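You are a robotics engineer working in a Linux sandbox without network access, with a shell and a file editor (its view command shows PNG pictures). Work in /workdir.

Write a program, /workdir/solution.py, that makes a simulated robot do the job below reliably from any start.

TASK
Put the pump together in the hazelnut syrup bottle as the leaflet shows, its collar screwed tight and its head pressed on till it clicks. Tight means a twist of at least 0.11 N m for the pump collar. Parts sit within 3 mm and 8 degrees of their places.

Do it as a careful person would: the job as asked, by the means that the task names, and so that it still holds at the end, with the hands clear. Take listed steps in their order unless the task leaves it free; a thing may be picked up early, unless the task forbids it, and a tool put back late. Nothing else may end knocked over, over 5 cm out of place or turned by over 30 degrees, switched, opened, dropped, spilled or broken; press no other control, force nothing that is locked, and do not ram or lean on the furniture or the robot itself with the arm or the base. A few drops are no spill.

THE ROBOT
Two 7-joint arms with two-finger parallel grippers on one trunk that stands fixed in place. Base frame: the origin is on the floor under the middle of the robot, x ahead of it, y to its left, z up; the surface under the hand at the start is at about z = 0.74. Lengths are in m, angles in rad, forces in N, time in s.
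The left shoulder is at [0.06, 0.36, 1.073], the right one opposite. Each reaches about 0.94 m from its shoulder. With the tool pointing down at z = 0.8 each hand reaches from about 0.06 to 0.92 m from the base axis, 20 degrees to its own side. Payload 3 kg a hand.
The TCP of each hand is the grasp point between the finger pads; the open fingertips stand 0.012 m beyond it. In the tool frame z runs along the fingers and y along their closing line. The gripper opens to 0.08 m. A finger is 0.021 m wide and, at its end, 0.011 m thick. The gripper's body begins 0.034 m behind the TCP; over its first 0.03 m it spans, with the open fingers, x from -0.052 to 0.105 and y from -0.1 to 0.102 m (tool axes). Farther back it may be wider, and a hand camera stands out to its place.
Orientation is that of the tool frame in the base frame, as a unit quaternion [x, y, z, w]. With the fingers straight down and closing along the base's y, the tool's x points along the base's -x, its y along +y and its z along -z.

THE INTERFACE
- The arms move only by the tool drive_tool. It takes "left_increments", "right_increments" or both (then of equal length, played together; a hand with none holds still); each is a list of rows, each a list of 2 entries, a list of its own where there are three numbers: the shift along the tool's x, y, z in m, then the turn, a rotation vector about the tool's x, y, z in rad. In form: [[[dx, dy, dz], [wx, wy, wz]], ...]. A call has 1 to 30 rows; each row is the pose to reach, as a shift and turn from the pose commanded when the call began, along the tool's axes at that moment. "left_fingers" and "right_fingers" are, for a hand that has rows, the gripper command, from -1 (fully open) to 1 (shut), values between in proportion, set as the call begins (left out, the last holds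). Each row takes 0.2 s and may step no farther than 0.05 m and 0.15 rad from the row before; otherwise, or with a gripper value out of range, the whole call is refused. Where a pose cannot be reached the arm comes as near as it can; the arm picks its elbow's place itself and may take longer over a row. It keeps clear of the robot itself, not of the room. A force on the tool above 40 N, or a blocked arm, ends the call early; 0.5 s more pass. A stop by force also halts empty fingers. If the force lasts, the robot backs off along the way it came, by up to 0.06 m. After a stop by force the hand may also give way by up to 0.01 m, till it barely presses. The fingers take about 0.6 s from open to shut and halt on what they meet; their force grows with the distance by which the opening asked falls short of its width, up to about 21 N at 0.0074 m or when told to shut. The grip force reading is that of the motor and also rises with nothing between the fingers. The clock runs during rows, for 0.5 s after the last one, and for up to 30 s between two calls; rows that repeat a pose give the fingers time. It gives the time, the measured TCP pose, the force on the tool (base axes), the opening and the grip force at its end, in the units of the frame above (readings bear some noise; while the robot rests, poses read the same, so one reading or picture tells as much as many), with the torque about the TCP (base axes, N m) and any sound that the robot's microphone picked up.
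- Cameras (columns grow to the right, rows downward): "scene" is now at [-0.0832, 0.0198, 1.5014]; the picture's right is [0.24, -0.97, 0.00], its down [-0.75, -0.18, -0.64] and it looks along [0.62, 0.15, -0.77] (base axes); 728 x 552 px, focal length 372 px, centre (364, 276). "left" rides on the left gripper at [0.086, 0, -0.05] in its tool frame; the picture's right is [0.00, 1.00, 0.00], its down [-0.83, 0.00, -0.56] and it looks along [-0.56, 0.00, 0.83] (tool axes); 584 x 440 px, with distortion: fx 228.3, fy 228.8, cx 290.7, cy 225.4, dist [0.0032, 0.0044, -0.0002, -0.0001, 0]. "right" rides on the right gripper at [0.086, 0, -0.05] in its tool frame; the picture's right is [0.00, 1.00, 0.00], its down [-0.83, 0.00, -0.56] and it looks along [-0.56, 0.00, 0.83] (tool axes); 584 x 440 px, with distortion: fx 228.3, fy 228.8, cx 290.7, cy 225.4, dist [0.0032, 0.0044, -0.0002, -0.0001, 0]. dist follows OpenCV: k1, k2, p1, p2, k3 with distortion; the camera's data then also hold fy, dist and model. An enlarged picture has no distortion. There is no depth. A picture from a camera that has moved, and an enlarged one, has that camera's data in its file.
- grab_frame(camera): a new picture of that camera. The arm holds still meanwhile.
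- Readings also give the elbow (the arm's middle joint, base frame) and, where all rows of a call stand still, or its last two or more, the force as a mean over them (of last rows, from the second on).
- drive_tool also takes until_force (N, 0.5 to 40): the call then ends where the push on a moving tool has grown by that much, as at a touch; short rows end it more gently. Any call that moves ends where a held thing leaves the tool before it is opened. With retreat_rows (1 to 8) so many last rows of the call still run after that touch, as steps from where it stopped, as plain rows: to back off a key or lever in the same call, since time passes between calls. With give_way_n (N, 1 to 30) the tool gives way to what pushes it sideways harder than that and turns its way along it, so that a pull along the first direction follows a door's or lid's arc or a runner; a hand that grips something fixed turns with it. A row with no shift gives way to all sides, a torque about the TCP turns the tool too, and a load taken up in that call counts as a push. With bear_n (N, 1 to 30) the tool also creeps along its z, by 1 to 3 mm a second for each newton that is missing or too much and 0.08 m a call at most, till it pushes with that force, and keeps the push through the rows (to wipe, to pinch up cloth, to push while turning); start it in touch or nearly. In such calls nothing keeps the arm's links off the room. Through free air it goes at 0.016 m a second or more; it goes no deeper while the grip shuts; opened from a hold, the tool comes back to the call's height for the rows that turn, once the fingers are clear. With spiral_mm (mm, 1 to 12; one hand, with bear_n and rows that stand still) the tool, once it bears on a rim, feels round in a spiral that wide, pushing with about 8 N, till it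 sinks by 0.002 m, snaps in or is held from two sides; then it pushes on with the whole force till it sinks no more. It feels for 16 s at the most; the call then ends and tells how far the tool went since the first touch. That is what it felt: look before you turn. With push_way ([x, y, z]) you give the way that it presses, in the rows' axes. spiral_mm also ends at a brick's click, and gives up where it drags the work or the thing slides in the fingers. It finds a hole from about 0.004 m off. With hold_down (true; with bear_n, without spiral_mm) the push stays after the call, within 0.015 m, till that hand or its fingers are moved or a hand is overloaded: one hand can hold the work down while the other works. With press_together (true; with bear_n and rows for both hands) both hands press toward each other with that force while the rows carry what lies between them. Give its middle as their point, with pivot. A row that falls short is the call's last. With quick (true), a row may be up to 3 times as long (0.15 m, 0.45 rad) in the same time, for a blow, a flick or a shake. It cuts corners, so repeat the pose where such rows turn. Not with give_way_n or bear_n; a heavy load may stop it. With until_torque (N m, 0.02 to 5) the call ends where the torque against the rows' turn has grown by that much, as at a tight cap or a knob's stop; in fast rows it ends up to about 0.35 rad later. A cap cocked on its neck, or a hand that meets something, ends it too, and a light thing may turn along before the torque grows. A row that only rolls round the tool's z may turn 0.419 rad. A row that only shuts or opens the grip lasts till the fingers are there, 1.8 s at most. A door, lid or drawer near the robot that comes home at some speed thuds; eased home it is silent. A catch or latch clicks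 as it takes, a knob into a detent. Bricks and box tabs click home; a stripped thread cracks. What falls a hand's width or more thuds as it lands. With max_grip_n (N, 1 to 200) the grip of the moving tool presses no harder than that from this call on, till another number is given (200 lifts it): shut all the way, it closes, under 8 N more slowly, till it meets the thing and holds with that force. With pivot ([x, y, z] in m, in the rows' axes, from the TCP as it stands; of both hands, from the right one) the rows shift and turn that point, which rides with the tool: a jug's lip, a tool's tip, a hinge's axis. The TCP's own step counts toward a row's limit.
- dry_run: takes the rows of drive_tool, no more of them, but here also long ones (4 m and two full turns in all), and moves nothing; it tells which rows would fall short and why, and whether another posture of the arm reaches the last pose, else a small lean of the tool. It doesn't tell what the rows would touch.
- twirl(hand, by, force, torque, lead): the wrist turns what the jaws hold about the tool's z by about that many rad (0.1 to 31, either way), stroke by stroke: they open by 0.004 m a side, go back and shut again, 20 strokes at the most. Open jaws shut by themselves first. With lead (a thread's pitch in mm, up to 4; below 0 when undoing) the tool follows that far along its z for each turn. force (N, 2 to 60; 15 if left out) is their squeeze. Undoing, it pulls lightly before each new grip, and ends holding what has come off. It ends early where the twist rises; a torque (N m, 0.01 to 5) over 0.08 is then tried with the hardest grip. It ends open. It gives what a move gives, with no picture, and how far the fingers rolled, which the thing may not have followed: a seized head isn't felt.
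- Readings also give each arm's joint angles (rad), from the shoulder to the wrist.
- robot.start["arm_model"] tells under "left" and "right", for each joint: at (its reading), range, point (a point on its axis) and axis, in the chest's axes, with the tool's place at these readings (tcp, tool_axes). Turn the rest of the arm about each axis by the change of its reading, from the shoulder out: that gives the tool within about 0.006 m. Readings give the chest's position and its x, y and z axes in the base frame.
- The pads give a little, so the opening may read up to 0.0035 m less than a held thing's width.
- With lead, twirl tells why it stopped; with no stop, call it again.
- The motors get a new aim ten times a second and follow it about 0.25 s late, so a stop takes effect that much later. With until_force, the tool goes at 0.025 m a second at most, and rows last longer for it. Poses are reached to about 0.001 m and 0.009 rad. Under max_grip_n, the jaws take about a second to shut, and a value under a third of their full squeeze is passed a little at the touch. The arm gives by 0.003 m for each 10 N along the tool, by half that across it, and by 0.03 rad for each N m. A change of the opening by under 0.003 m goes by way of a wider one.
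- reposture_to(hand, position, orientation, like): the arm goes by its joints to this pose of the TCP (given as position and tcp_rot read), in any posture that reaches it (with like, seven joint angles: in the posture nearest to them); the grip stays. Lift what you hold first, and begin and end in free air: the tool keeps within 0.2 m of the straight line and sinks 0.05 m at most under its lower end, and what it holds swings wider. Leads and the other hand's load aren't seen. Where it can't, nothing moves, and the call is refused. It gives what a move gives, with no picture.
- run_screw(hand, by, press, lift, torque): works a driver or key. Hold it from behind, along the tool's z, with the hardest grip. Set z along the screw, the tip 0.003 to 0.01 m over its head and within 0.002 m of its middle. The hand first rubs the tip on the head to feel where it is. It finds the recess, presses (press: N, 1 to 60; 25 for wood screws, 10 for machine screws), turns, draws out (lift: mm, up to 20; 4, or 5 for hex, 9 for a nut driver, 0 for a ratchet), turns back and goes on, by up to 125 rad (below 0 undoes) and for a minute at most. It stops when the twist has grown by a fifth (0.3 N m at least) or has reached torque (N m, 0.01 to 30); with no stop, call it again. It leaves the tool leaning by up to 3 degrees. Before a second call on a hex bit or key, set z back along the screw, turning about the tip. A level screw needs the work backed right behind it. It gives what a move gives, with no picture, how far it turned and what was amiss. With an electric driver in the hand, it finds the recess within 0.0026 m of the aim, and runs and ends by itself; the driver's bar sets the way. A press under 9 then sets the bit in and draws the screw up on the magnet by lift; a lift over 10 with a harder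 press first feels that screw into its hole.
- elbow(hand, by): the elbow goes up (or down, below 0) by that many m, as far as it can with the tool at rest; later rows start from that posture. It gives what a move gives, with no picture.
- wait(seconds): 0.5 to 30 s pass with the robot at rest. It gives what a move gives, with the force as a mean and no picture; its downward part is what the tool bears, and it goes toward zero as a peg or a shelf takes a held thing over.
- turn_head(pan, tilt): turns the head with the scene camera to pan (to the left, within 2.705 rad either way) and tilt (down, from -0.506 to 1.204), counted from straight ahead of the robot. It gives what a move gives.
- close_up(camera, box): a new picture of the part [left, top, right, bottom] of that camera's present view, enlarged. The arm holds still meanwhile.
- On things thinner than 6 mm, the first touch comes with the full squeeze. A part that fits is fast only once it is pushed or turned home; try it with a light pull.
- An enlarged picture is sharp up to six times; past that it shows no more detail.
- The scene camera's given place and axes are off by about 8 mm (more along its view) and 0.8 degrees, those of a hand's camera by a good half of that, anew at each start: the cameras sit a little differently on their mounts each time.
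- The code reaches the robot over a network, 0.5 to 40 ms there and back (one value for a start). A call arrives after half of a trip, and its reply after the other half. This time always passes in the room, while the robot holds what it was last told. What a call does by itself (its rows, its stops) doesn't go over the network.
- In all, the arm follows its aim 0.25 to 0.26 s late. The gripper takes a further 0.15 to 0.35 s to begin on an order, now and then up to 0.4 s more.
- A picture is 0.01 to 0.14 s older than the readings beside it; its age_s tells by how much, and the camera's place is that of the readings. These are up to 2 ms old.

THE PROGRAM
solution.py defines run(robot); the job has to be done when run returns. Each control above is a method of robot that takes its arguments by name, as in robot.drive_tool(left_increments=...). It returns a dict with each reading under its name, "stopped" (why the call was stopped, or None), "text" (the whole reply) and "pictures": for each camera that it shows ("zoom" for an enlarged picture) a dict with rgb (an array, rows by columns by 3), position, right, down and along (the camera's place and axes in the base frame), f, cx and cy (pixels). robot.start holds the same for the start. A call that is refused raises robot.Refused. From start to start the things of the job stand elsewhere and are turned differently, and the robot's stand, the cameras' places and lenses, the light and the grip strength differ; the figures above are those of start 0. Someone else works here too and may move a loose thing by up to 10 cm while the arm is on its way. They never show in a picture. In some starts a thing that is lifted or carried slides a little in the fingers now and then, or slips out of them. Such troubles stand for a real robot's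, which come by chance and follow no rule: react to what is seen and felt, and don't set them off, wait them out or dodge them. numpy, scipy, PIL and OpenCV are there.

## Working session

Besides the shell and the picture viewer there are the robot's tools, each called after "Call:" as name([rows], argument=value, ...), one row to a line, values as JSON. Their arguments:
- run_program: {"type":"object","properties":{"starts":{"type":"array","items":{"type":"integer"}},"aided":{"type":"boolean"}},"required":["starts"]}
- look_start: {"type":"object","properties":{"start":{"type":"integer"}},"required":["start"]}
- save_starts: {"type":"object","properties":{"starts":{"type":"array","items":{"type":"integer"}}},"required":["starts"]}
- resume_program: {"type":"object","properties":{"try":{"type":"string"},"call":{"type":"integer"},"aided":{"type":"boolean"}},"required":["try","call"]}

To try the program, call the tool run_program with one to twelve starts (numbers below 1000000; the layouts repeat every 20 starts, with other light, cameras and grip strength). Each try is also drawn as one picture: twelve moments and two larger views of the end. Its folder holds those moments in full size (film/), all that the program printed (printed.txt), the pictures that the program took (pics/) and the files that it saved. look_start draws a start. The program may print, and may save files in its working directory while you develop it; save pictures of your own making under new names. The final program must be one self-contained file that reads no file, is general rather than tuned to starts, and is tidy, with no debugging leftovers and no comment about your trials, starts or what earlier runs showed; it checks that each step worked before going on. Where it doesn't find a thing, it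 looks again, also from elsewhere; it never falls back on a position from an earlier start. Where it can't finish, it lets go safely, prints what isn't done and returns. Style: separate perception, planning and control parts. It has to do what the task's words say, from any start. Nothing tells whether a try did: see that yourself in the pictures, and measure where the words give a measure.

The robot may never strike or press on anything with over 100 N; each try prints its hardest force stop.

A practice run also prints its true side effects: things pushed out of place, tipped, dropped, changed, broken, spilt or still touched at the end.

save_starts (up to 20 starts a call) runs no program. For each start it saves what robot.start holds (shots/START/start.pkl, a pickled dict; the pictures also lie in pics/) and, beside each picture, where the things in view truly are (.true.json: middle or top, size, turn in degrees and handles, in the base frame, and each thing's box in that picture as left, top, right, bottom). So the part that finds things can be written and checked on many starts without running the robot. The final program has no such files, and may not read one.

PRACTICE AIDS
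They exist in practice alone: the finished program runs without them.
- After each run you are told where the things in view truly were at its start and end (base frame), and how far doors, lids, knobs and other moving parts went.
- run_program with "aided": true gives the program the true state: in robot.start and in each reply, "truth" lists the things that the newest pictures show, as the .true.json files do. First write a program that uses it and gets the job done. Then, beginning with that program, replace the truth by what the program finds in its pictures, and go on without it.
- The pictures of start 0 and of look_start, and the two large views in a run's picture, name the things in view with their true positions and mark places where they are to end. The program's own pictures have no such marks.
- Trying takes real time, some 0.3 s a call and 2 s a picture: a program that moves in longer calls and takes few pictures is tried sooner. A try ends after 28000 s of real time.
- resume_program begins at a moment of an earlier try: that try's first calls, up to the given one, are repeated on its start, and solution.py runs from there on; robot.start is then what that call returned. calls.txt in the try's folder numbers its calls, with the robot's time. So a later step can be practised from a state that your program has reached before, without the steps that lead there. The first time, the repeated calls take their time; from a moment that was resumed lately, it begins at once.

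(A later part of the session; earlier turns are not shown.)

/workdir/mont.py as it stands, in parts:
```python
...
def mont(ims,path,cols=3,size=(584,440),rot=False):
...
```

View /workdir/runs/047_start240/film.png

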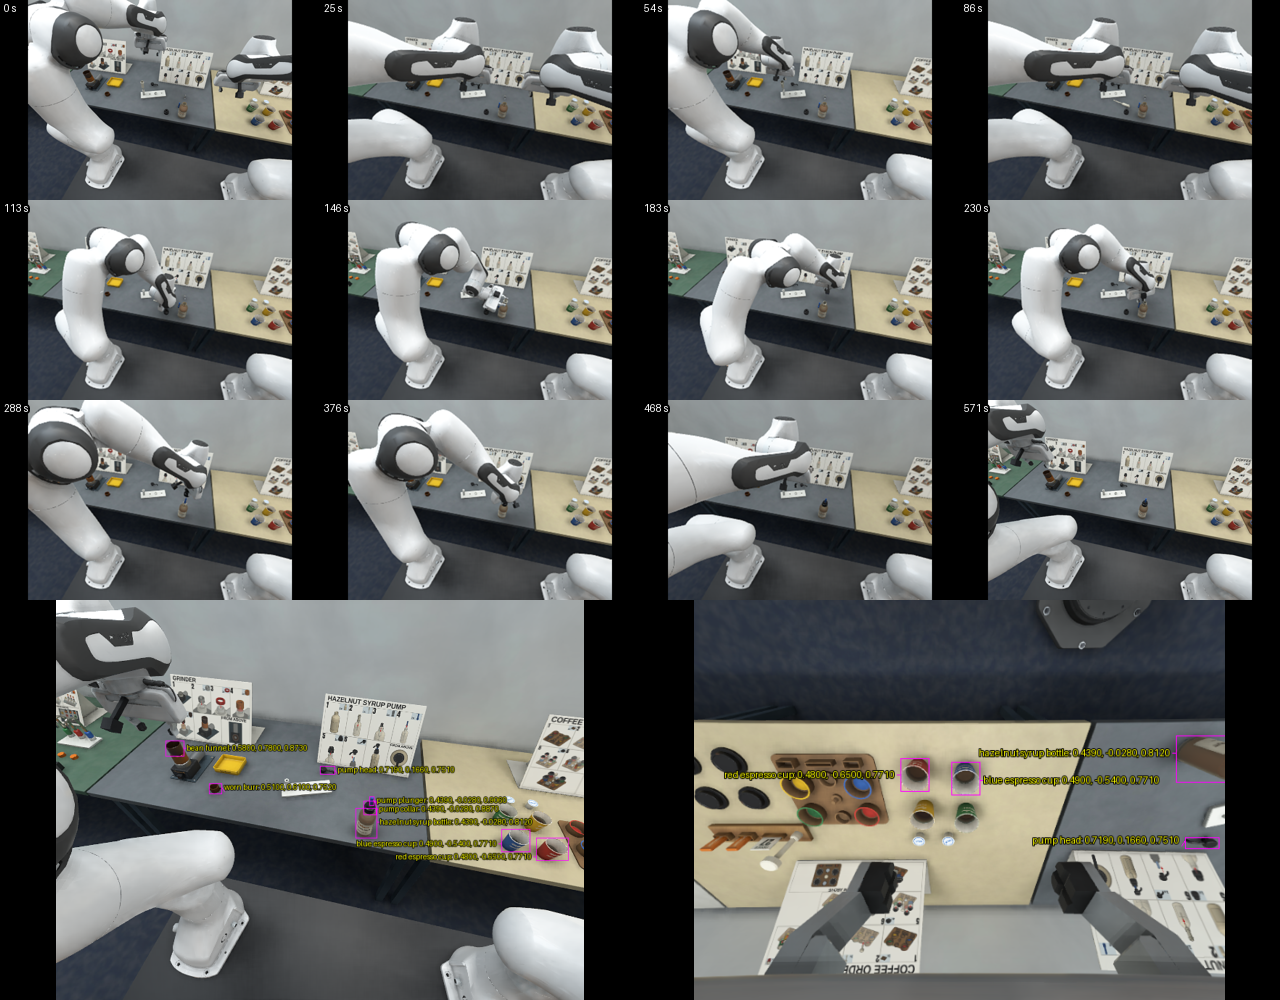

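```bash
cd /workdir; ls runs/047_start240/pics/*.png | tail -42 | xargs -n1 basename | tr '\n' ' '; cat mont.py; cat src/35_choose.py
```

```text
400_zoom.png 403_zoom.png 411_left.png 412_right.png 413_zoom.png 414_zoom.png 415_zoom.png 416_zoom.png 417_zoom.png 418_zoom.png 422_left.png 425_zoom.png 434_left.png 435_right.png 436_zoom.png 437_zoom.png 438_zoom.png 443_left.png 444_right.png 445_zoom.png 446_zoom.png 447_zoom.png 452_left.png 453_right.png 454_zoom.png 455_zoom.png 456_zoom.png 462_left.png 463_right.png 464_zoom.png 465_zoom.png 466_zoom.png 467_zoom.png 468_zoom.png 469_zoom.png 473_right.png 476_zoom.png 485_left.png 486_right.png 487_zoom.png 488_zoom.png 489_zoom.png from PIL import Image
import numpy as np
def mont(ims,path,cols=3,size=(584,440),rot=False):
    rows=(len(ims)+cols-1)//cols
    W=Image.new('RGB',(size[0]*cols,size[1]*rows))
    for i,im in enumerate(ims):
        if isinstance(im,dict): im=im['rgb']
        if isinstance(im,str): im=Image.open(im)
        elif isinstance(im,np.ndarray): im=Image.fromarray(im)
        im=im.convert('RGB').resize(size)
        if rot: im=im.rotate(180)
        W.paste(im,((i%cols)*size[0],(i//cols)*size[1]))
    W.save(path)


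# ======================================================================================
# Planning: which hand does what
# ======================================================================================

TURNING_COST, RELAY_COST = 1.5, 5.0
BOTTLE_LEEWAY = 0.04  # How far from its place the bottle may be stood.


def upside_down(hold):
    return hold.axis[2] > 0.7


class Planner:
    """Chooses hands, grasps and stances for the scene as it is known. It remembers the grasps that it gave out."""

    def __init__(self, scene, hands):
        self.scene, self.hands = scene, hands
        self.tried = []

    def grasp(self, part, worker, spout):
        """The hand and grasp that get the resting part to its place at least cost, and the room planned in; or None."""
        least, best, detours = math.inf, None, {}
        pose, searches = self.scene.poses[part], [partial(grasps, thorough=False), partial(grasps, thorough=True)]
        for effort, search in enumerate([*searches, makeshift_grasps]):
            room = self.scene.room(wary=not effort, without=[part])
            options = self._options(part, search(part, pose, room), worker)
            for cost, hand, grasp in sorted(options, key=lambda option: option[0]):
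                kind = (hand, round(upright_lean(grasp.hold), 1), part is HEAD and round(spout_yaw(grasp.hold, 0), 1))
                cost += effort
                if cost + detours.get(kind, 0) >= least or not hand.can_reach(grasp.stance, room, grasp.opening):
                    continue
                if kind not in detours:
                    detours[kind] = RELAY_COST if grasp.makeshift else self._detour(hand, part, grasp.hold, spout)
                if cost + detours[kind] < least:
                    least, best = cost + detours[kind], (hand, grasp, room)
            if least < (math.inf if effort else 4):
                break
        if best:
            self.tried.append((best[0], best[1].stance))
        return best

    def viewpoints(self, part):
        """A hand and two stances within its reach that show the resting part from different sides; or None."""
        scene, room = self.scene, self.scene.room()
        above = np.r_[scene.poses[part](part.shape.middle)[:2], room.ceiling + 0.04]
        around = [Stance(above - 0.1 * about_z(yaw)[:, 0], yaw) for yaw in span(150 * DEG, 30 * DEG)]
        for hand in sorted(self.hands, key=lambda hand: -hand.sign * above[1]):
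            stances = [stance for stance in around if scene.hidden_share(part, stance.tool(hand.mount.p)) < 0.2
                       and hand.can_reach(stance, room, FULL_OPENING)]
            pairs = [(a, b) for a, b in itertools.combinations(stances, 2) if 80 * DEG < b.yaw - a.yaw < 190 * DEG]
            if pairs:
                return hand, min(pairs, key=lambda pair: pair[0].yaw ** 2 + pair[1].yaw ** 2)
        return None

    def obstacles(self, part):
        """The movable things that keep the hands from the part, the nearest first."""
        scene, pose = self.scene, self.scene.poses[part]
        loose = [thing for thing in scene.poses if thing not in (part, LEAFLET, STAND, *scene.fitted)]
        loose.sort(key=lambda thing: scene.distance(part, scene.poses[thing](thing.shape.middle)))
        for thing in loose:
            room = scene.room(wary=False, without=[part, thing] + scene.fitted * (thing is BOTTLE))
            options = itertools.chain(grasps(part, pose, room, True), makeshift_grasps(part, pose, room))
            if any(hand.can_reach(grasp.stance, room, grasp.opening)
                   for _, hand, grasp in self._options(part, options, self.hands[0])):
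                yield thing

    def bottle_move(self, part, shifted):
        """A hand, its stance on the bottle's neck and a shift away from the part, given the shifts so far; or None."""
        scene, bottle = self.scene, self.scene.poses[BOTTLE]
        around, room = scene.room(without=[BOTTLE, *scene.fitted]), scene.room()
        shifts = [shift for shift in BOTTLE_LEEWAY * RING - shifted
                  if around.clearance(with_radius(bottle(BOTTLE.shape.skin) + shift + MM * UP, 0)) > 0.005]
        shift = max(shifts, key=lambda shift: scene.distance(part, bottle.p + shift), default=np.zeros(3))
        if scene.distance(part, bottle.p + shift) < scene.distance(part, bottle.p) + 0.01:
            return None
        height = COLLAR.seat + COLLAR.from_top.limit + FINGERTIP + MM if COLLAR in scene.fitted else NECK_HEIGHT
        for lean, yaw, hand in itertools.product((0, -75 * DEG), sorted(span(math.pi, 30 * DEG), key=abs), self.hands):
            stance = Stance(bottle.p + height * UP, yaw, lean)
            if all(hand.can_reach(stance.at(stance.p + way), place, NECK_WIDTH + 0.02)
                   for way, place in ((0, room), (shift, around))):
                return hand, stance, shift
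        return None

    def _options(self, part, candidates, worker):
        """Yields the candidate grasps for each hand and winding of its wrist, with what speaks against them added."""
        pose, bottle = self.scene.poses[part], self.scene.poses[BOTTLE]
        core = bottle.local(pose(part.shape.core))
        for (cost, grasp), hand in itertools.product(candidates, self.hands):
            eye = (grasp.stance.raised(HOVER).tool @ hand.mount).p
            cost += 3 * BOTTLE.shape.hides(core, bottle.local(eye)).mean() + 0.3 * (hand is not worker)
            cost -= 1.5 * hand.sign * (pose.p[1] + bottle.p[1])
            cost += 2 * sum(other is hand and length(stance.p - grasp.stance.p) < 0.02
                            and length(stance.tool.R - grasp.stance.tool.R) < 0.5 for other, stance in self.tried)
            for yaw in grasp.stance.yaw + span(math.tau, math.tau):
                if -4.6 < yaw * hand.sign < 2.0:
                    yield cost + 0.25 * abs(yaw), hand, grasp._replace(stance=grasp.stance._replace(yaw=yaw))

    def _detour(self, hand, part, hold, spout):
        """The cost of the extra steps that it takes to get the part from this hold to its place."""
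        if upside_down(hold):
            return 0.0 if self.meeting(hand, part, hold) else math.inf
        if part is HEAD and self.delivery(hand, part, hold, spout):
            return 0.0
        return TURNING_COST * (part is HEAD) if self.delivery(hand, part, hold) else RELAY_COST

    def delivery(self, hand, part, hold, spout=None):
        """A stance within reach that holds the part over the bottle, with the spout at that heading if one is given."""
        room = self.scene.room()
        options = placings(hold, self.scene.mouth + 0.002 * UP, hand.stance.yaw * (hand.part is part), spout)
        direct = (stance for stance in options if hand.part is part and hand.way_to(stance, room, 0.04))
        roundabout = (stance for stance in options if hand.can_reach(stance, room, 0.04, hold(part.shape.skin)))
        return next(itertools.chain(direct, roundabout), None)

    def meeting(self, giver, part, hold):
        """The stance in which the giver offers the part's top, and the grasp of the other hand that faces it."""
        taker, room = self.hands[giver is self.hands[0]], self.scene.room()
        offer = Stance(np.array([0.45, 0.01 * giver.sign, 1.12]), math.pi / 2 * giver.sign,
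                       wrap(upright_lean(hold) + math.pi / 2))
        if giver.can_reach(offer, room, 0.04):
            for grasp in takings(part, offer.tool @ hold, -offer.yaw):
                if all(taker.can_reach(backed(grasp.stance, way), room, grasp.opening) for way in (0.14, 0)):
                    return offer, grasp
        return None

    def outlook(self, hand, height):
        """A stance within reach that points down over the bottle at that height, turned as little as may be."""
        room, place = self.scene.room(), np.r_[self.scene.mouth[:2], height]
        options = [Stance(place, hand.stance.yaw + turned) for turned in sorted(span(math.pi, 30 * DEG), key=abs)]
        return next((stance for stance in options if hand.way_to(stance, room, hand.width)), Stance(place))

    def landing(self, hand):
        """A stance within reach that holds the hand's part just over a free spot, the way it would rest there."""
        room, lean = self.scene.room(), (upright_lean(hand.hold) + math.pi / 4) % (math.pi / 2) - math.pi / 4
        if abs(hand.hold.axis[1]) > 0.8:
            lean = hand.stance.lean
        for spot, turned in itertools.product(free_spots(room), sorted(span(math.pi, 30 * DEG), key=abs)):
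            stance = Stance(np.zeros(3), hand.stance.yaw + turned, lean)
            load = stance.tool(hand.load)
            stance = stance.at(spot + 0.01 * UP - np.r_[load[:, :2].mean(0), load[:, 2].min()])
            if hand.way_to(stance, room, hand.width + 0.014):
                return stance
        raise Setback(f"there is no place to set the {hand.part.name} down")
```

```bash
cd /workdir; cat src/60_job.py
```

```text
# ======================================================================================
# The job
# ======================================================================================

GOES = 7
SIDE_STEPS = ((0, 0), (1, 0), (-1, 0), (0, 1), (0, -1), (2, 0), (-2, 0),
              (1, 1), (1, -1), (-1, 1), (-1, -1), (0, 2), (0, -2))
RUNNING_PUSH, TIGHTENING_PUSH, TIGHTENING_TWIST = 18, 29, 0.19
VANTAGES = ((0.35, 0.17, 1.09, 0), (0.6, 0.24, 1.06, -70), (0.45, 0.2, 1.06, -35), (0.36, 0.32, 1.12, 20),
            (0.52, 0.22, 1.06, -100))


class Job:
    """The steps that are left to do, and how each is carried out and checked."""

    def __init__(self, robot):
        readings = dict(robot.start)
        self.hands = [Hand(robot, side, readings) for side in ("left", "right")]
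        self.scene = Scene()
        self.planner = Planner(self.scene, self.hands)
        self.troubles = (Setback, robot.Refused, ValueError, LookupError, cv2.error)
        self.worker = self.hands[0]
        self.released = None  # The part that was let go over the bottle and has not been looked at since.
        self.spout = None  # The heading that the spout is to have.
        self.shifted = np.zeros(3)  # How far the bottle has been moved out of the way.
        self.clicked = False
        self.steps = [("find the things", self.get_ready),
                      ("put in the barrel", partial(self.install, BARREL)),
                      ("put in the spring", partial(self.install, SPRING)),
                      ("put in the plunger", partial(self.install, PLUNGER)),
                      ("put on the collar", partial(self.install, COLLAR)),
                      ("screw the collar tight", self.screw_down),
                      ("find the label", self.find_label),
                      ("press on the head", partial(self.install, HEAD)),
                      ("line up the spout", self.line_up_head)]

    def carry_out(self):
        """Takes the steps in their order, each in several goes if need be, and stops at one that fails."""
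        while self.steps:
            name, step = self.steps[0]
            for go in range(GOES):
                try:
                    if go:
                        self.recover(regrip=go % 2 == 0)
                    step()
                    break
                except self.troubles as trouble:
                    print(f"Could not {name} yet: {trouble}")
            else:
                return
            print(f"Done: {name}")
            self.steps.pop(0)

    def finish(self):
        """Sets down what is still held, takes the hands clear and tells what is left to do."""
        for hand in self.in_turn():
            for action in ([self.set_down] if hand.part else []) + [self.back_off, self.park]:
                try:
                    action(hand)
                except self.troubles as trouble:
                    print(f"While clearing the {hand.side} hand: {trouble}")
        print("Not done: " + ", ".join(name for name, _ in self.steps) if self.steps else "The pump is put together.")

    # Moving about and looking

    def other(self, hand):
        return self.hands[hand is self.hands[0]]

    def in_turn(self):
        return [self.worker, self.other(self.worker)]

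    def park(self, hand):
        if length(hand.stance.p - hand.rest.p) > 0.02:
            hand.travel(hand.rest, self.scene.room())

    def take_turn(self, hand):
        """Parks the other hand, so that this one has the table to itself."""
        self.park(self.other(hand))
        self.worker = hand

    def back_off(self, hand):
        """Opens fingers that carry nothing and rises clear of the loose things."""
        if hand.part and not hand.still_holds():
            over_bottle = length((hand.foot - self.scene.mouth)[:2]) < 0.012
            self.released, hand.part, hand.hold = hand.part if over_bottle else None, None, None
        if not hand.part and hand.read("gripper_force") > 3:
            hand.let_go()
        if not hand.part and abs(hand.stance.lean) > 55 * DEG:
            hand.move(backed(hand.stance, 0.035), step=GENTLE)
        hand.move(self.scene.room().route(hand.stance, hand.stance, hand.load)[0], step=GENTLE)

    def get_ready(self):
        for hand in self.hands:
            hand.go(hand.stance.raised(max(0, hand.lookout.p[2] - hand.stance.p[2])), hand.lookout)
            hand.ready_joints = hand.joints
        for hand in self.hands:
            if not hand.calibrate():
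                hand.go(hand.lookout._replace(yaw=-30 * DEG * hand.sign))
                hand.calibrate()
        self.search(SEARCH_ORDER, needed=(LEAFLET, STAND, BOTTLE))

    def search(self, things, needed):
        """Looks for the things, from one pair of vantage points after another till the needed ones are found."""
        for x, y, z, yaw in VANTAGES:
            for hand in self.in_turn():
                hand.travel(Stance(np.array([x, y * hand.sign, z]), yaw * DEG * hand.sign), self.scene.room())
                if not hand.part and hand.width < FULL_OPENING - 0.005:
                    hand.set_opening(FULL_OPENING)
            things = self.scene.survey(self.hands, things)
            if not set(things) & set(needed):
                return
        raise Setback("found no " + " and no ".join(thing.name for thing in things if thing in needed))

    def recover(self, regrip):
        """Takes the hands back and looks over the table; to regrip, it sets down what is still held."""
        for hand in self.in_turn():
            self.back_off(hand)
        away = self.scene.fitted + [hand.part for hand in self.hands] + [self.released]
        self.search([thing for thing in SEARCH_ORDER if thing not in away], needed=[BOTTLE])
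        for hand in self.hands:
            if regrip and hand.part:
                self.set_down(hand)

    # Taking a part

    def install(self, part):
        if self.released is part and self.confirm_seat(part):
            return
        hand = next((hand for hand in self.hands if hand.part), None) or self.fetch(part)
        if upside_down(hand.hold):
            hand = self.hand_over(hand)
        if self.planner.delivery(hand, part, hand.hold) is None:
            self.set_down(hand)
            hand = self.fetch(part)
        self.insert(hand)
        if not self.confirm_seat(part):
            raise Setback(f"the {part.name} is not in its place")

    def fetch(self, part):
        """Finds the part and picks it up; gives the hand that holds it."""
        if part not in self.scene.poses:
            self.search([part], needed=[part])
        if self.scene.by_stand_edge(part) and (plan := self.planner.viewpoints(part)):
            self.inspect(part, *plan)
        plan = self.planner.grasp(part, self.worker, self.spout)
        if plan is None:
            self.make_room(part)
            raise Setback(f"the {part.name} was out of the fingers' reach")
        return self.pick_up(part, *plan)

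    def inspect(self, part, hand, stances):
        """Looks at a loose part from each of the stances, which tells how high it rests."""
        middle, views = self.scene.poses[part](part.shape.middle), []
        self.take_turn(hand)
        for stance in stances:
            hand.travel(stance, self.scene.room())
            views.append(hand.close_view([middle], part.shape.height / 2 + 0.05, hand.whole_view()))
        self.scene.check_stand(hand)
        self.scene.check_rest(part, views)

    def make_room(self, part):
        """Moves a thing that keeps the hands from the part."""
        for thing in self.planner.obstacles(part):
            if thing is BOTTLE:
                if plan := self.planner.bottle_move(part, self.shifted):
                    return self.shift_bottle(*plan)
            elif plan := self.planner.grasp(thing, self.worker, self.spout):
                return self.set_down(self.pick_up(thing, *plan))

    def shift_bottle(self, hand, stance, shift):
        """Lifts the bottle a little by its neck and stands it down again after the shift."""
        scene = self.scene
        self.take_turn(hand)
        hand.travel(stance.raised(0.07), scene.room())
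        hand.set_opening(NECK_WIDTH + 0.02)
        scene.check_bottle(hand)
        stance = stance.at([*scene.poses[BOTTLE].p[:2], stance.p[2]])
        hand.go(stance.raised(0.07), stance, step=GENTLE, until_force=4)
        hand.settle(stance)
        if hand.grip(NECK_WIDTH):
            goal = stance.at(stance.p + shift)
            hand.go(stance.raised(0.015), goal.raised(0.015), step=CREEP)
            hand.move(goal.raised(-0.001), step=0.0015, until_force=6)
            scene.put_bottle(Pose(goal.p))
            self.shifted += shift
        hand.let_go()

    def pick_up(self, part, hand, grasp, room):
        """Measures the part from close by, grips it and lifts it; gives the hand."""
        scene = self.scene
        self.take_turn(hand)
        hand.travel(scene.room().route(grasp.stance, grasp.stance, hand.load)[0], room, then=grasp)
        scene.check_bottle_roughly(hand)
        hand.set_opening(grasp.opening)
        if stand_gap(scene.poses[STAND], grasp.stance.p) < 0.04 and part is not BARREL:
            scene.check_stand(hand)
        for reach in (8 * MM, 3 * MM):
            grasp = regrasp(part, scene.check_part(hand, part, reach), grasp)
            if scene.room(wary=False, without=[part]).hand_clearance(grasp.stance, grasp.opening) < -1.5 * MM:
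                raise Setback(f"there is no room for that grasp of the {part.name}")
            hand.go(hand.stance.at([*grasp.stance.p[:2], hand.stance.p[2]]))
            hand.go(grasp.stance.raised(HOVER), until_force=5)
        hand.settle(grasp.stance.raised(HOVER - 0.01))
        hand.go(grasp.stance.raised(0.004), step=GENTLE, until_force=4)
        hand.move(grasp.stance, step=0.0015, until_force=4)
        hold = centred(hand.tool.inverse() @ grasp.stance.tool @ grasp.hold)
        slack = grasp.width - 0.002 if grasp.makeshift else PAD_SLACK
        if length(hand.stance.p - grasp.stance.p) > 0.005 or not hand.grip(grasp.width, slack):
            hand.set_opening(max(grasp.opening, hand.width + 0.008))
            raise Setback(f"the fingers did not close on the {part.name}")
        hand.part, hand.hold = part, hold
        del scene.poses[part]
        hand.go(hand.stance.raised(0.07), step=GENTLE)
        if grasp.makeshift:
            self.set_down(hand)
            raise Setback(f"the {part.name} had to be moved to a free spot first")
        return hand

    def hand_over(self, giver):
        """Passes a part held by its foot to the other hand, which takes it by its top."""
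        part, taker, room = giver.part, self.other(giver), self.scene.room()
        self.take_turn(giver)
        plan = self.planner.meeting(giver, part, giver.hold)
        if plan is None:
            raise Setback(f"the hands cannot meet with the {part.name}")
        offer, planned = plan
        giver.travel(offer, room)
        taker.set_opening(planned.opening)
        taker.travel(backed(planned.stance, 0.14), room)
        try:
            self.measure_hold(giver)
            pose = giver.tool @ giver.hold
            grasp = min(takings(part, pose, planned.stance.yaw),
                        key=lambda each: abs(each.stance.roll - planned.stance.roll))
            taker.go(backed(grasp.stance, 0.05))
            taker.settle(backed(grasp.stance, 0.025))
            taker.go(grasp.stance, step=CREEP, until_force=4)
            if not taker.grip(grasp.width):
                taker.set_opening(grasp.opening)
                raise Setback(f"the other hand did not get hold of the {part.name}")
            taker.part, taker.hold = part, centred(taker.tool.inverse() @ pose)
            giver.let_go()
            giver.go(backed(giver.stance, 0.04), backed(giver.stance, 0.16), step=2 * GENTLE)
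        finally:
            if not taker.part:
                taker.move(backed(taker.stance, 0.14), step=2 * GENTLE)
        self.take_turn(taker)
        return taker

    def measure_hold(self, hand):
        if not self.scene.check_hold(hand):
            raise Setback(f"the {hand.part.name} does not show in the fingers")

    def set_down(self, hand):
        """Puts the held part down on a free spot of the table."""
        self.take_turn(hand)
        self.scene.check_hold(hand)
        stance = self.planner.landing(hand)
        hand.travel(stance.raised(0.02), self.scene.room())
        hand.move(stance.raised(-0.013), step=CREEP, until_force=3)
        part, pose = hand.part, hand.tool @ hand.hold
        self.scene.poses[part] = resting(part, pose.R, pose(part.shape.middle), TABLE)
        hand.let_go()
        self.back_off(hand)

    # Putting a part in

    def insert(self, hand):
        """Carries the held part to the bottle, lowers it into its place and lets go."""
        scene, part = self.scene, hand.part
        self.take_turn(hand)
        if abs(upright_lean(hand.hold)) > 45 * DEG:
            hand.travel(self.planner.outlook(hand, scene.mouth[2] + 0.06), scene.room())
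            scene.check_mouth(hand)
        aligned = part is HEAD and self.planner.delivery(hand, part, hand.hold, self.spout)
        stance = aligned or self.planner.delivery(hand, part, hand.hold)
        if stance is None:
            raise Setback(f"there is no way to the bottle with the {part.name}")
        yaw = stance.yaw
        hand.travel(stance.raised(0.028), scene.room())
        for _ in range(3):
            before = scene.mouth
            self.measure_hold(hand)
            scene.check_mouth(hand)
            if aligned:
                yaw += wrap(spout_yaw(hand.hold, self.spout) - yaw)
            if length(scene.mouth - before) < 0.004:
                break
            hand.go(carrying(hand.hold, yaw, scene.mouth + 0.03 * UP), step=GENTLE)
        self.lower(hand, yaw)
        self.released = part
        hand.let_go()
        self.back_off(hand)

    def lower(self, hand, yaw):
        """Feels the held part past the rims in its way and on to its place."""
        scene, part = self.scene, hand.part
        mouth, axis = scene.mouth, scene.poses[BOTTLE].p
        hand.go(carrying(hand.hold, yaw, mouth + 0.02 * UP), step=GENTLE)
        if part is BARREL:
            self.feel_in(hand, yaw, mouth, 0.012)
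            mouth = self.feel_in(hand, yaw, mouth - 0.084 * UP, 0.012)
        elif part is COLLAR:
            self.feel_in(hand, yaw, mouth - 0.026 * UP, 0.01)
            mouth = self.feel_in(hand, yaw, axis + 0.148 * UP, 0.005)
        else:
            mouth = self.feel_in(hand, yaw, mouth, 0.0035 if part is HEAD else 0.005)
        bottom = np.r_[mouth[:2], release_height(part, hand.hold)]
        if part is HEAD:
            return self.press_home(hand, yaw, np.r_[scene.poses[COLLAR].p[:2], bottom[2]])
        if bottom[2] < hand.foot[2] - 0.012:
            hand.move(carrying(hand.hold, yaw, bottom + 0.009 * UP), step=0.005, until_force=4)
        on_seat = bottom[2] < TABLE + part.seat + THREAD_DEPTH * (part is COLLAR) + 0.5 * MM
        hand.move(carrying(hand.hold, yaw, bottom - 0.003 * on_seat * UP), step=0.0015, until_force=4)
        print("   short", (hand.foot[2] - bottom[2]) / MM, hand.read("ft_force"))
        if hand.foot[2] - bottom[2] > 0.004:
            scene.check_hold(hand)
        if hand.foot[2] - bottom[2] > 0.005:
            raise Setback(f"the {part.name} stops {(hand.foot[2] - bottom[2]) / MM:.0f} mm short of its place")

    @staticmethod
    def feel_in(hand, yaw, entry, depth):
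        """Lowers the part's foot so far past the entry, trying to each side where it meets a rim; gives the way in."""
        for aside in SIDE_STEPS:
            place = entry + about_z(yaw) @ [*aside, 0] * 1.1 * MM
            above = carrying(hand.hold, yaw, place + 0.004 * UP)
            if hand.stance.p[2] > above.p[2] + 0.003:
                if not hand.move(above, step=0.005, until_force=3.5):
                    continue
            elif hand.stance.p[2] < above.p[2] - 0.001:
                hand.go(hand.stance.raised(above.p[2] - hand.stance.p[2]), step=GENTLE)
            hand.settle(above)
            if hand.move(carrying(hand.hold, yaw, place - depth * UP), step=0.002, until_force=3.5):
                return place
            print("   rim", (hand.foot - place) / MM)
            if hand.foot[2] < place[2] - 0.004:
                return place
        raise Setback(f"the {hand.part.name} does not go in")

    def press_home(self, hand, yaw, seat):
        """Presses the head down in small steps till it clicks, and lets the spring bring it back up."""
        for depth in np.arange(0.005, -0.008, -0.0015):
            hand.move(carrying(hand.hold, yaw, seat + depth * UP), step=0.001, until_force=20)
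            print("   press", depth, hand.tool(hand.hold.p)[2] - seat[2], hand.read("ft_force"))
            if any(sound in hand.readings["text"] for sound in ("snap", "click")):
                self.clicked = True
                return hand.move(carrying(hand.hold, yaw, seat), step=0.001)
            if hand.read("ft_force")[2] > 28:
                break
        raise Setback("the head did not click")

    def confirm_seat(self, part):
        """Looks whether the part that has left the hand sits in its place; notes its pose if it shows on the bottle."""
        scene, hand = self.scene, self.worker
        self.over_bottle(hand, 0.045)
        seat = scene.seat_of(part) + THREAD_DEPTH * (part is COLLAR) * UP
        if part is SPRING:
            hand.go(Stance(scene.mouth + about_z(hand.stance.yaw) @ [0.07, 0, 0.05], hand.stance.yaw))
            pose = Pose(seat) if scene.check_spring(hand) else None
        else:
            spouts = self.spout + span(math.pi, 12 * DEG) if part is HEAD else [0]
            pose = scene.check_seat(hand, part, np.arange(-0.004, 0.022, 0.001), spouts)
        self.released = None
        if pose is None:
            return False
        scene.poses[part] = pose
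        if abs(pose.p[2] - seat[2]) > 0.006 or pose.tilt > 13 * DEG or part is HEAD and not self.clicked:
            return False
        scene.poses[part] = pose if part in (COLLAR, HEAD) else Pose(np.r_[pose.p[:2], seat[2]], pose.R)
        scene.fitted.append(part)
        return True

    def over_bottle(self, hand, height):
        """Brings the open hand over the bottle, pointing down, so far above the pump."""
        self.take_turn(hand)
        top = max(part.seat + part.shape.height for part in (*self.scene.fitted, self.released) if part)
        hand.travel(self.planner.outlook(hand, TABLE + top + height), self.scene.room())
        if hand.width < 0.045:
            hand.set_opening(0.05)

    # Screwing the collar down

    def screw_down(self):
        """Turns the collar, stroke by stroke, till it stalls on its seat, and then tight."""
        hand = self.worker
        self.over_bottle(hand, 0.025)
        seated = TABLE + COLLAR.seat + COLLAR.from_top.limit + FINGERTIP + MM
        height = seated + min(self.collar_rise(hand), THREAD_DEPTH)
        for _ in range(10):
            self.grip_collar(hand, height)
            stalled = self.run_collar_down(hand, seated)
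            home = hand.stance.p[2] < seated + 0.002
            tight = stalled and home and self.tighten(hand)
            if stalled and not home:
                hand.roll(-min(2.0, hand.spare_turn(1)), 0.2, bear_n=5, give_way_n=1)
            hand.bear(1)
            hand.set_opening(0.044)
            height = max(hand.stance.p[2], seated - MM) + 0.5 * MM
            print("   stroke", stalled, (height - seated) / MM)
            if tight:
                break
        else:
            raise Setback("the collar does not get tight")
        self.back_off(hand)
        if self.collar_rise(hand) > 0.0025:
            raise Setback("the collar is not screwed home")

    def collar_rise(self, hand):
        """Measures how far the collar stands above its seat."""
        seat = self.scene.seat_of(COLLAR)
        pose = self.scene.check_seat(hand, COLLAR, np.arange(-0.003, 0.014, 0.001))
        if pose is None:
            raise Setback("the collar does not show on the bottle")
        self.scene.poses[COLLAR] = pose
        return pose.p[2] - seat[2]

    def grip_collar(self, hand, height):
        """Winds the wrist back, centres the fingers on the bottle and shuts them on the collar."""
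        yaw = hand.stance.yaw + hand.spare_turn(1)
        hand.go(Stance(hand.stance.p, yaw))
        self.scene.check_bottle(hand, 3 * MM)
        for rise in (0, 0.002):
            goal = Stance(np.r_[self.scene.poses[BOTTLE].p[:2], height + rise], yaw)
            hand.go(goal.at([*goal.p[:2], hand.stance.p[2]]), goal, step=GENTLE, until_force=5)
            hand.settle(goal)
            if hand.grip(COLLAR.from_top.width):
                return
            hand.set_opening(0.044)
        raise Setback("the fingers did not close on the collar")

    @staticmethod
    def run_collar_down(hand, seated):
        """Turns the collar as far as the wrist goes, slowly near its seat; tells whether it stalled."""
        hand.bear(RUNNING_PUSH)
        while (spare := hand.spare_turn(-1)) > 0.3:
            free = (hand.stance.p[2] - seated) / THREAD_PITCH * math.tau
            angle, step = (min(free, spare), 0.3) if free > 0.9 else (spare, 0.1)
            turned, arrived = hand.roll(angle, step, bear_n=RUNNING_PUSH, give_way_n=1, until_torque=0.09)
            print("   turn", angle, step, turned, (hand.stance.p[2] - seated) / MM, hand.read("ft_force"), hand.read("ft_torque"), hand.tool.axis)
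            if not arrived:
                return True
            if turned < 0.1:
                break
        return False

    @staticmethod
    def tighten(hand):
        """Bears the bottle down so that it keeps still, and turns till the collar twice withstands the twist."""
        withstood = 0
        for _ in range(8):
            angle = min(hand.spare_turn(-1) + 0.2, 0.15 if withstood else 0.3)
            if angle < 0.15:
                break
            hand.bear(TIGHTENING_PUSH, 14)
            turned, arrived = hand.roll(angle, 0.025, bear_n=TIGHTENING_PUSH, until_torque=TIGHTENING_TWIST)
            print("   tighten", turned / DEG, arrived, hand.read("ft_force"), hand.read("ft_torque"))
            stalled = "torque" in (hand.readings["stopped"] or "") or hand.read("ft_torque")[2] > TIGHTENING_TWIST
            if stalled and withstood and (arrived or turned < 5 * DEG):
                return True
            withstood += stalled
        return False

    def find_label(self):
        """Looks at the bottle from one side after another, till two views agree where the label's middle is."""
        hand, headings = self.worker, []
        self.over_bottle(hand, 0.045)
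        first = hand.stance.yaw
        yaws = np.linspace(first - hand.spare_turn(-1), first + hand.spare_turn(1), 9)
        edges = [first] if self.spout is None else self.spout + math.pi + np.array([-1, 1]) * LABEL_HALF_ANGLE
        for yaw in sorted(yaws, key=lambda yaw: np.abs(wrap(np.subtract(edges, yaw))).min()):
            hand.go(hand.stance._replace(yaw=yaw))
            seen = self.scene.check_label(hand)
            print("   label", seen and seen / DEG)
            if seen is None:
                continue
            for before in headings:
                if abs(wrap(seen - before)) < 4 * DEG:
                    self.spout = wrap(before + wrap(seen - before) / 2)
                    return
            headings.append(seen)
        raise Setback("the label does not show")

    def line_up_head(self):
        """Checks that the head stands over the bottle's middle with its spout over the label, else sets it right."""
        scene, hand = self.scene, self.worker
        self.find_label()
        for allowance in (0.7, 0.7, 0.8, 0.9):
            self.over_bottle(hand, 0.045)
            self.collar_rise(hand)
            pose = scene.check_seat(hand, HEAD, span(4 * MM, MM), self.spout + span(math.pi, 12 * DEG))
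            if pose is None:
                raise Setback("the head does not show on the pump")
            scene.poses[HEAD] = pose
            seat = np.r_[scene.poses[COLLAR].p[:2], pose.p[2]]
            aside, spout = (pose(HEAD.shape.middle) - seat) * [1, 1, 0], heading(pose.R[:, 0])
            askew, lean = wrap(self.spout - spout), length(aside) / SWAY_RADIUS
            print("   lined", aside / MM, askew / DEG, pose.tilt / DEG)
            if max(length(aside) / PLACE_TOLERANCE, math.hypot(askew, lean) / ANGLE_TOLERANCE) < allowance:
                return
            self.adjust_head(hand, seat, aside, spout, float(np.clip(askew, -100 * DEG, 100 * DEG)))
        raise Setback("the head does not stay in line")

    def adjust_head(self, hand, seat, aside, spout, angle):
        """Grips the head on the pump, sets it upright over the seat and turns it counterclockwise by the angle."""
        first = hand.stance.yaw
        yaws = [yaw for yaw in spout + span(3 * math.pi, math.pi)
                if all(-hand.spare_turn(-1) < end - first < hand.spare_turn(1) for end in (yaw, yaw + angle))]
        if not yaws:
            raise Setback("the wrist cannot turn the head that far")
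        start, goal = righting(aside, seat, min(yaws, key=lambda yaw: abs(yaw - first)))
        hand.go(hand.stance._replace(yaw=start.yaw))
        hand.go(start.raised(HOVER), start, step=GENTLE, until_force=4)
        hand.settle(start)
        if hand.grip(HEAD.from_top.width) and hand.move(goal, step=0.001, until_force=4):
            hand.move(goal._replace(yaw=goal.yaw + angle), until_force=4)
        hand.let_go()
        self.back_off(hand)


def run(robot):
    job = Job(robot)
    try:
        job.carry_out()
    except Exception as error:
        print(f"Gave up: {error!r}")
    job.finish()
```

```bash
cd /workdir; cat src/30_plan.py; python3 - <<'P'
from mont import mont
d='runs/047_start240/pics/'
mont([d+n for n in ['396_left.png' if False else '400_zoom.png','403_zoom.png','411_left.png','422_left.png','425_zoom.png','436_zoom.png','437_zoom.png','438_zoom.png','476_zoom.png']],'pics/m240.png')
P
```

```text
# ======================================================================================
# Planning: stances, the arms' reach, obstacles, routes and grasps
# ======================================================================================

DOWN = np.diag([-1.0, 1.0, -1.0])
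TIP_CORNERS = lattice([-0.0105, 0.0105], 0, FINGERTIP)
PAD_CORNERS = lattice([-0.0105, 0.0105], 0, [FINGERTIP, -0.008])
PLANNING_MARGIN, DRIVING_MARGIN = 0.13, 0.05  # How far the joints keep from their limits.
FULL_OPENING = 0.08
HOVER = 0.04


class Stance(NamedTuple):
    """Where the TCP is and how the hand is turned.

    At zero angles the fingers point down and the camera is on the robot's side; a lean above zero lowers the camera.
    """
    p: np.ndarray
    yaw: float = 0.0
    lean: float = 0.0
    roll: float = 0.0

    @property
    def tool(self):
        return Pose(self.p, about_z(self.yaw) @ about_y(-self.lean) @ DOWN @ about_z(self.roll))

    def at(self, p):
        return self._replace(p=np.asarray(p, float))

    def raised(self, height):
        return self.at(self.p + height * UP)

    def matching(self, tool):
        """The stance with this roll, and angles near these, that gives the tool's pose."""
        rotation = tool.R @ about_z(-self.roll) @ DOWN
        yaw = self.yaw + wrap(heading(rotation[:, 1]) - math.pi / 2 - self.yaw)
        forward = about_z(-yaw) @ rotation[:, 0]
        return Stance(tool.p, yaw, self.lean + wrap(math.atan2(forward[2], forward[0]) - self.lean), self.roll)

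    def towards(self, goal, step, angle):
        """Evenly spaced stances up to the goal, no farther apart than the step and the angle."""
        start, change = np.r_[self.p, self[1:]], np.r_[goal.p, goal[1:]] - np.r_[self.p, self[1:]]
        count = max(1, math.ceil(max(length(change[:3]) / step,
                                     math.hypot(change[4], abs(change[3]) + abs(change[5])) / angle)))
        return [Stance(row[:3], *row[3:]) for row in start + change * np.arange(1, count + 1)[:, None] / count]


def box_surface(x, y, z, step):
    axes = [np.linspace(low, high, 2 + int((high - low) / step)) for low, high in (x, y, z)]
    points = lattice(*axes)
    return points[((points == points.min(0)) | (points == points.max(0))).any(1)]


def with_radius(points, radius):
    return np.column_stack([points, np.full(len(points), radius)])


# Cuts through a finger: the place along the tool's z, the half width and the thickness.
FINGER_CUTS = MM * np.array([(12, 10.5, 12), (6, 10.5, 14.3), (0, 10.5, 14.3), (-6, 10.5, 16), (-13, 11, 20),
                             (-20, 11, 24), (-28, 11.5, 27)])
FINGER = np.vstack([lattice(np.linspace(-wide, wide, 5), np.linspace(0, thick, 4), z)
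                    for z, wide, thick in FINGER_CUTS])
HAND_BODY = np.vstack([
    with_radius(box_surface((-0.044, 0.044), (-0.094, 0.094), (-0.1, -0.042), 0.011), 0.0115),
    with_radius(box_surface((0.05, 0.103), (-0.016, 0.016), (-0.085, -0.038), 0.009), 0.007),
    with_radius(lattice(0, 0, [-0.13, -0.17, -0.21, -0.25]), 0.06),
    with_radius(lattice(0, [-0.065, 0.065], -0.125), 0.04)])
# Balls by their distance from the wrist toward the other arm and toward the elbow, and their radius.
FOREARM = MM * np.array([(0, 0, 58), (30, 0, 58), (60, 0, 58), (92, 0, 58), (75, 60, 52), (60, 120, 52), (40, 180, 60),
                         (0, 250, 65)])


def hand_balls(opening):
    """The hand as balls in the tool's frame, rows of x, y, z and a radius that includes the margin to keep."""
    finger = FINGER + [0, opening / 2, 0]
    return np.vstack([with_radius(np.vstack([finger, finger * [1, -1, 1]]), 0.001), HAND_BODY])


class Block(NamedTuple):
    """An obstacle: a box with the given half sizes, grown sideways by the radius."""
    pose: Pose
    half: np.ndarray
    radius: float = 0.0

    @classmethod
    def between(cls, low, high, frame=Pose(np.zeros(3)), radius=0.0):
        return cls(frame @ Pose(np.add(low, high) / 2), np.subtract(high, low) / 2, radius)

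    def distance(self, points):
        x, y, z = (np.abs(self.pose.local(points)) - self.half).T
        flat = np.hypot(np.maximum(x, 0), np.maximum(y, 0)) + np.minimum(np.maximum(x, y), 0) - self.radius
        return np.hypot(np.maximum(flat, 0), np.maximum(z, 0)) + np.minimum(np.maximum(flat, z), 0)


def blocks_of(thing, pose):
    shape = thing.shape
    if thing is LEAFLET:
        return [Block.between((0, -0.215, 0), (0.2, 0.215, 0.31), pose @ Pose(np.zeros(3), about_y(30 * DEG)))]
    blocks = [Block.between((0, 0, low[1]), (0, 0, high[1]), pose, max(low[0], high[0]))
              for low, high in zip(shape.profile, shape.profile[1:]) if high[1] - low[1] > MM]
    if len(shape.wire):
        blocks += [Block.between(piece.min(0) - shape.wire_radius, piece.max(0) + shape.wire_radius, pose)
                   for piece in np.array_split(shape.wire, 3 if thing is HEAD else 1)]
    if thing is STAND:
        blocks += [Block.between((x, 0, 0), (x, 0, height), pose, radius) for x, radius, height in STAND_PEGS]
    return blocks


ROBOT_BLOCKS = [Block.between((0.06, y, 0), (0.06, y, 1.15), radius=0.1) for y in (-0.36, 0.36)]
NEIGHBOURS_TALL = [Block.between((0.3, 0.52, 0), (1.2, 1.2, 0.98)), Block.between((0.7, 0.42, 0), (1.2, 1.2, 1.02)),
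                   Block.between((0.7, -1.2, 0), (1.2, -0.48, 1.02))]
NEIGHBOURS_LOW = [Block.between((0.3, 0.39, 0), (1.2, 1.2, 0.775)), Block.between((0.3, -1.2, 0), (1.2, -0.46, 0.83))]


class Room:
    """The obstacles, made from the known things and the neighbours' workplaces on either side."""

    def __init__(self, known, wary=True):
        self.blocks = [block for thing, pose in known.items() for block in blocks_of(thing, pose)]
        self.blocks += ROBOT_BLOCKS + NEIGHBOURS_TALL + (NEIGHBOURS_LOW if wary else [])
        tops = [pose(thing.shape.skin)[:, 2].max() for thing, pose in known.items() if thing is not LEAFLET]
        self.ceiling = max([TABLE + 0.16, *tops]) + 0.02

    def clearance(self, balls, enough=0.015):
        """The least gap between the balls and the obstacles, up to what counts as enough."""
        points, radii = balls[:, :3], balls[:, 3]
        if (points[:, 2] - radii).min() < TABLE:
            return -1.0
        middle = (points.min(0) + points.max(0)) / 2
        extent = (np.linalg.norm(points - middle, axis=1) + radii).max()
        near = [block for block in self.blocks if block.distance(middle[None])[0] < extent + enough]
        return min([enough] + [(block.distance(points) - radii).min() for block in near])

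    def hand_clearance(self, stance, opening):
        balls = hand_balls(opening)
        return self.clearance(np.column_stack([stance.tool(balls[:, :3]), balls[:, 3]]))

    def route(self, start, goal, load, extra=0.0):
        """Corners of a way up over all loose things, across and down; the load is points in the tool's frame."""
        balls = np.vstack([hand_balls(FULL_OPENING), with_radius(load, 0)])
        depth = max((balls[:, 3] - balls[:, :3] @ stance.tool.R[2]).max()
                    for stance in [start] + start.towards(goal, 1, 0.3))
        safe = self.ceiling + depth + extra
        return [start.raised(max(0, safe - start.p[2])), goal.raised(max(0, safe - goal.p[2])), goal]


class Arm:
    """An arm's kinematics. Like the robot, it follows the tool with the least motion of its joints."""

    def __init__(self, model, chest):
        self.readings, self.limits = np.array(model["at"]), np.array(model["range"])
        self.limits[3, 0] = 0.55  # The elbow stays bent.
        self.points, self.axes = chest(model["point"]), unit(model["axis"]) @ chest.R.T
        self.tool = chest @ Pose(np.array(model["tcp"]), np.array(model["tool_axes"]).T)
        self.skews = np.array([np.cross(np.eye(3), axis) for axis in self.axes])
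        self.inward = -np.sign(model["point"][0][1])

    def forward(self, joints):
        """The tool's pose, and a point on and the direction of each joint's axis."""
        angles = (joints - self.readings)[:, None, None]
        turns = np.eye(3) + np.sin(angles) * self.skews + (1 - np.cos(angles)) * self.skews @ self.skews
        rotation, shift, points, axes = np.eye(3), np.zeros(3), np.empty((7, 3)), np.empty((7, 3))
        for k in range(7):
            points[k], axes[k] = rotation @ self.points[k] + shift, rotation @ self.axes[k]
            rotation = rotation @ turns[k]
            shift = points[k] - rotation @ self.points[k]
        return Pose(shift, rotation) @ self.tool, points, axes

    def solve(self, joints, goal):
        """The joints that reach the goal from these, or None where they fall short."""
        for _ in range(6):
            tool, points, axes = self.forward(joints)
            miss = np.r_[goal.p - tool.p, 0.3 * turn_of(goal.R @ tool.R.T)]
            if length(miss) < 1.5 * MM:
                return joints
            slope = np.vstack([np.cross(axes, tool.p - points).T, 0.3 * axes.T])
            joints = joints + slope.T @ np.linalg.solve(slope @ slope.T + 1e-4 * np.eye(6), miss)
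        return None

    def play(self, joints):
        """How far each joint is from its nearer limit."""
        return np.minimum(joints - self.limits[:, 0], self.limits[:, 1] - joints)

    def forearm(self, joints):
        """The forearm as balls of x, y, z and a radius."""
        tool, points, axes = self.forward(joints)
        inward, back = self.inward * axes[5], -self.inward * axes[4]
        neck = (points[5] + tool.on_axis(tool.local(points[5])[2])) / 2
        return np.vstack([with_radius(points[5] + FOREARM[:, :2] @ [inward, back], FOREARM[:, 2]), [*neck, 0.055]])

    def follow(self, joints, corners, room, opening, margin):
        """The joints at the end of a way through the corners, or None if it is out of reach or blocked.

        A joint keeps the margin from its limits, unless it begins nearer to one and comes no closer.
        """
        way = [stance for a, b in zip(corners, corners[1:]) for stance in a.towards(b, 0.05, 0.25)]
        postures, least = [], np.minimum(margin, self.play(joints) - 0.02)
        for stance in way:
            joints = self.solve(joints, stance.tool)
            if joints is None or (self.play(joints) < least).any():
                return None
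            postures.append(joints)
        for stance, posture in zip(way[::-1], postures[::-1]):
            if room.clearance(self.forearm(posture)) < 0:
                return None
            if length((stance.p - corners[0].p)[:2]) > 0.01 and room.hand_clearance(stance, opening) < 0:
                return None
        return joints


class Grasp(NamedTuple):
    """A way to grip a part: the stance, the opening on the way there, the part's width there and its pose in the tool.

    The margin is how far the fingers stay short of the grip's limit; a grasp without one only serves to move the part.
    """
    stance: Stance
    opening: float
    width: float
    hold: Pose
    margin: float = 0.0

    @property
    def makeshift(self):
        return self.margin is None


def grip_on(part, pose):
    return part.from_side if is_lying(pose) else part.from_top if pose.axis[2] > 0 else part.from_foot


def tip_room(stance, part, pose):
    """How far the fingertips may still sink toward what the part rests on."""
    return stance.tool(TIP_CORNERS)[:, 2].min() - max(TABLE, pose(part.shape.skin)[:, 2].min()) - 1.5 * MM


def grasp_at(part, pose, yaw, lean, spare=0.016, margin=0.8 * MM):
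    """The grasp of the resting part at these angles, its fingers opened by the spare beyond the part's width."""
    grip, stance = grip_on(part, pose), Stance(pose.p, yaw, lean)
    outward, tips = grip.way * pose.axis, TIP_CORNERS @ stance.tool.R.T
    stance = stance.at(pose.on_axis(grip.limit) + outward * ((-tips @ outward).max() + margin))
    stance = stance.raised(max(0, -tip_room(stance, part, pose)))
    return Grasp(stance, grip.width + spare, grip.width, stance.tool.inverse() @ pose, margin)


def end_for_end(part, pose):
    return pose @ Pose(part.shape.height * UP, np.diag([1.0, -1.0, -1.0]))


def grasps(part, pose, room, thorough):
    """Yields each free grasp of the resting part with its cost; a thorough search tries more and steeper ones."""
    if grip_on(part, pose) is None:
        return
    leans = span(40 * DEG, 10 * DEG) if thorough else span(30 * DEG, 15 * DEG)
    step = (7.5 if thorough else 15) * DEG
    poses = [pose, end_for_end(part, pose)] if part is SPRING and is_lying(pose) else [pose]
    if is_lying(pose):
        yaws, leans = heading(pose.axis) + np.array([0, math.pi]), leans * 2 / 3
    elif part is HEAD and pose.axis[2] > 0:
        yaws = heading(pose.R[:, 0]) + np.add.outer([0, math.pi], span(30 * DEG, step)).ravel()
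    else:
        yaws = span(math.pi, step)[1:]
    for each, yaw, lean in itertools.product(poses, yaws, leans):
        for margin, spare in itertools.product((0.8 * MM, 5 * MM)[:1 + thorough], (0.016, 0.009)):
            grasp = grasp_at(part, each, wrap(yaw), lean, spare, margin)
            gap = room.hand_clearance(grasp.stance, grasp.opening)
            if gap > 0:
                yield 4 * abs(lean) + 150 * max(0, 0.009 - gap) + 60 * (0.016 - spare) + 100 * margin, grasp
            if gap > 0.003 or gap < -0.008:
                break


def makeshift_grasps(part, pose, room):
    """Yields each free way to grip a lying part askew or off its grip, with its cost."""
    if not is_lying(pose):
        return
    skin, heights = pose(part.shape.skin), np.linspace(0.009, part.shape.height - 0.009, int(part.shape.height / 0.011))
    for height, yaw, lean in itertools.product(heights, span(math.pi, 15 * DEG)[1:], span(40 * DEG, 20 * DEG)):
        x, y, _ = Stance(pose.on_axis(height), yaw, lean).tool.local(skin).T
        y = y[np.abs(x) < 0.016]
        middle, width = pose.on_axis(height) + about_z(yaw)[:, 1] * (y.min() + y.max()) / 2, float(np.ptp(y))
        for rise in (0, 0.004, 0.008) if width < 0.06 else ():
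            stance = Stance(middle + rise * UP, yaw, lean)
            stance = stance.raised(max(0, -tip_room(stance, part, pose)))
            gap = room.hand_clearance(stance, width + 0.011)
            if gap > 0:
                cost = 2 * abs(lean) + 60 * width + 15 * abs(height - part.shape.middle[2])
                cost += 100 * rise + 400 * max(0, 0.005 - gap)
                yield cost, Grasp(stance, width + 0.011, width, stance.tool.inverse() @ pose, None)
            if gap > 0.003 or gap < -0.009:
                break


def regrasp(part, pose, grasp):
    """The same kind of grasp for the part's newly measured pose."""
    before = grasp.stance.tool @ grasp.hold
    if grasp.makeshift:
        shift = (pose(part.shape.middle) - before(part.shape.middle)) * [1, 1, 0]
        return grasp._replace(stance=grasp.stance.at(grasp.stance.p + shift))
    if before.axis @ pose.axis < 0:
        pose = end_for_end(part, pose)
    column = 2 if is_lying(pose) else 0
    turned = wrap(heading(pose.R[:, column]) - heading(before.R[:, column])) if column or part is HEAD else 0
    return grasp_at(part, pose, grasp.stance.yaw + turned, grasp.stance.lean, grasp.opening - grasp.width, grasp.margin)


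def centred(hold):
    """The hold once the flat pads have pushed the part's axis into the plane between them, unless on its ends."""
    if abs(hold.axis[1]) > 0.8:
        return hold
    swing = turn(unit(np.cross(hold.axis, hold.axis * [1, 0, 1])) * math.asin(abs(hold.axis[1])))
    return Pose(swing @ hold.p * [1, 0, 1], swing @ hold.R)


def backed(stance, distance):
    return stance.at(stance.p - distance * stance.tool.axis)


def takings(part, pose, yaw):
    """The grasps, best first, of a hand at about that yaw on the top of a part that is held out level."""
    level = Stance(pose.on_axis(part.from_top.limit + FINGERTIP + 0.005),
                   yaw + wrap(heading(pose.axis) - yaw), -math.acos(pose.axis[2]))
    spout = heading(level.tool.R.T @ pose.R[:, 0])
    rolls = wrap(np.add.outer([0, math.pi], span(20 * DEG, 10 * DEG)).ravel() + spout) if part is HEAD else [0.0]
    stances = [level._replace(roll=roll) for roll in sorted(rolls, key=lambda r: abs(r) + 2 * abs(math.sin(r - spout)))]
    return [Grasp(stance, part.from_top.width + 0.02, part.from_top.width, stance.tool.inverse() @ pose)
            for stance in stances]


def upright_lean(hold):
    """The lean of the hand at which the held part stands upright."""
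    return math.atan2(-hold.axis[0], -hold.axis[2])


def carrying(hold, yaw, foot):
    """The stance at this yaw that holds the part upright with its foot at that place."""
    stance = Stance(np.zeros(3), yaw, upright_lean(hold))
    return stance.at(foot - stance.tool(hold.p))


def spout_yaw(hold, spout):
    """The hand's yaw at which the upright head's spout has that heading."""
    return wrap(spout - heading(carrying(hold, 0, np.zeros(3)).tool.R @ hold.R[:, 0]))


def release_height(part, hold):
    """The height of the part's foot when it is let go: at its seat, unless the fingers would meet the rim first."""
    pads = carrying(hold, 0, np.zeros(3)).tool(PAD_CORNERS)[:, 2].min()
    return TABLE + max(part.seat + (THREAD_DEPTH if part is COLLAR else 0), part.rim + 1.2 * MM - pads)


def placings(hold, foot, near, spout=None):
    """Stances that hold the part upright on the foot, those near the given yaw first."""
    yaws = span(300 * DEG, 20 * DEG) if spout is None else spout_yaw(hold, spout) + span(math.tau, math.tau)
    return [carrying(hold, yaw, foot) for yaw in sorted(yaws, key=lambda yaw: abs(yaw - near))]


def righting(aside, seat, yaw):
    """The stances at this yaw that grip the head where it leans so far aside, and that hold it upright on the seat."""
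    goal, forward = grasp_at(HEAD, Pose(seat), yaw, 0).stance, about_z(yaw)[:, 0]
    return Stance(goal.p + (aside @ forward) * forward, yaw, -(aside @ forward) / SWAY_RADIUS), goal


def free_spots(room):
    """Places on the table to set a part down on, the roomiest first."""
    spots = lattice(np.arange(0.42, 0.62, 0.04), span(0.16, 0.04), TABLE)
    gaps = [room.clearance(with_radius(spot + np.outer([0.005, 0.05, 0.1], UP), 0), 0.11) for spot in spots]
    return spots[np.argsort(np.abs(spots[:, 1]) / 10 - np.array(gaps))][:8]
```

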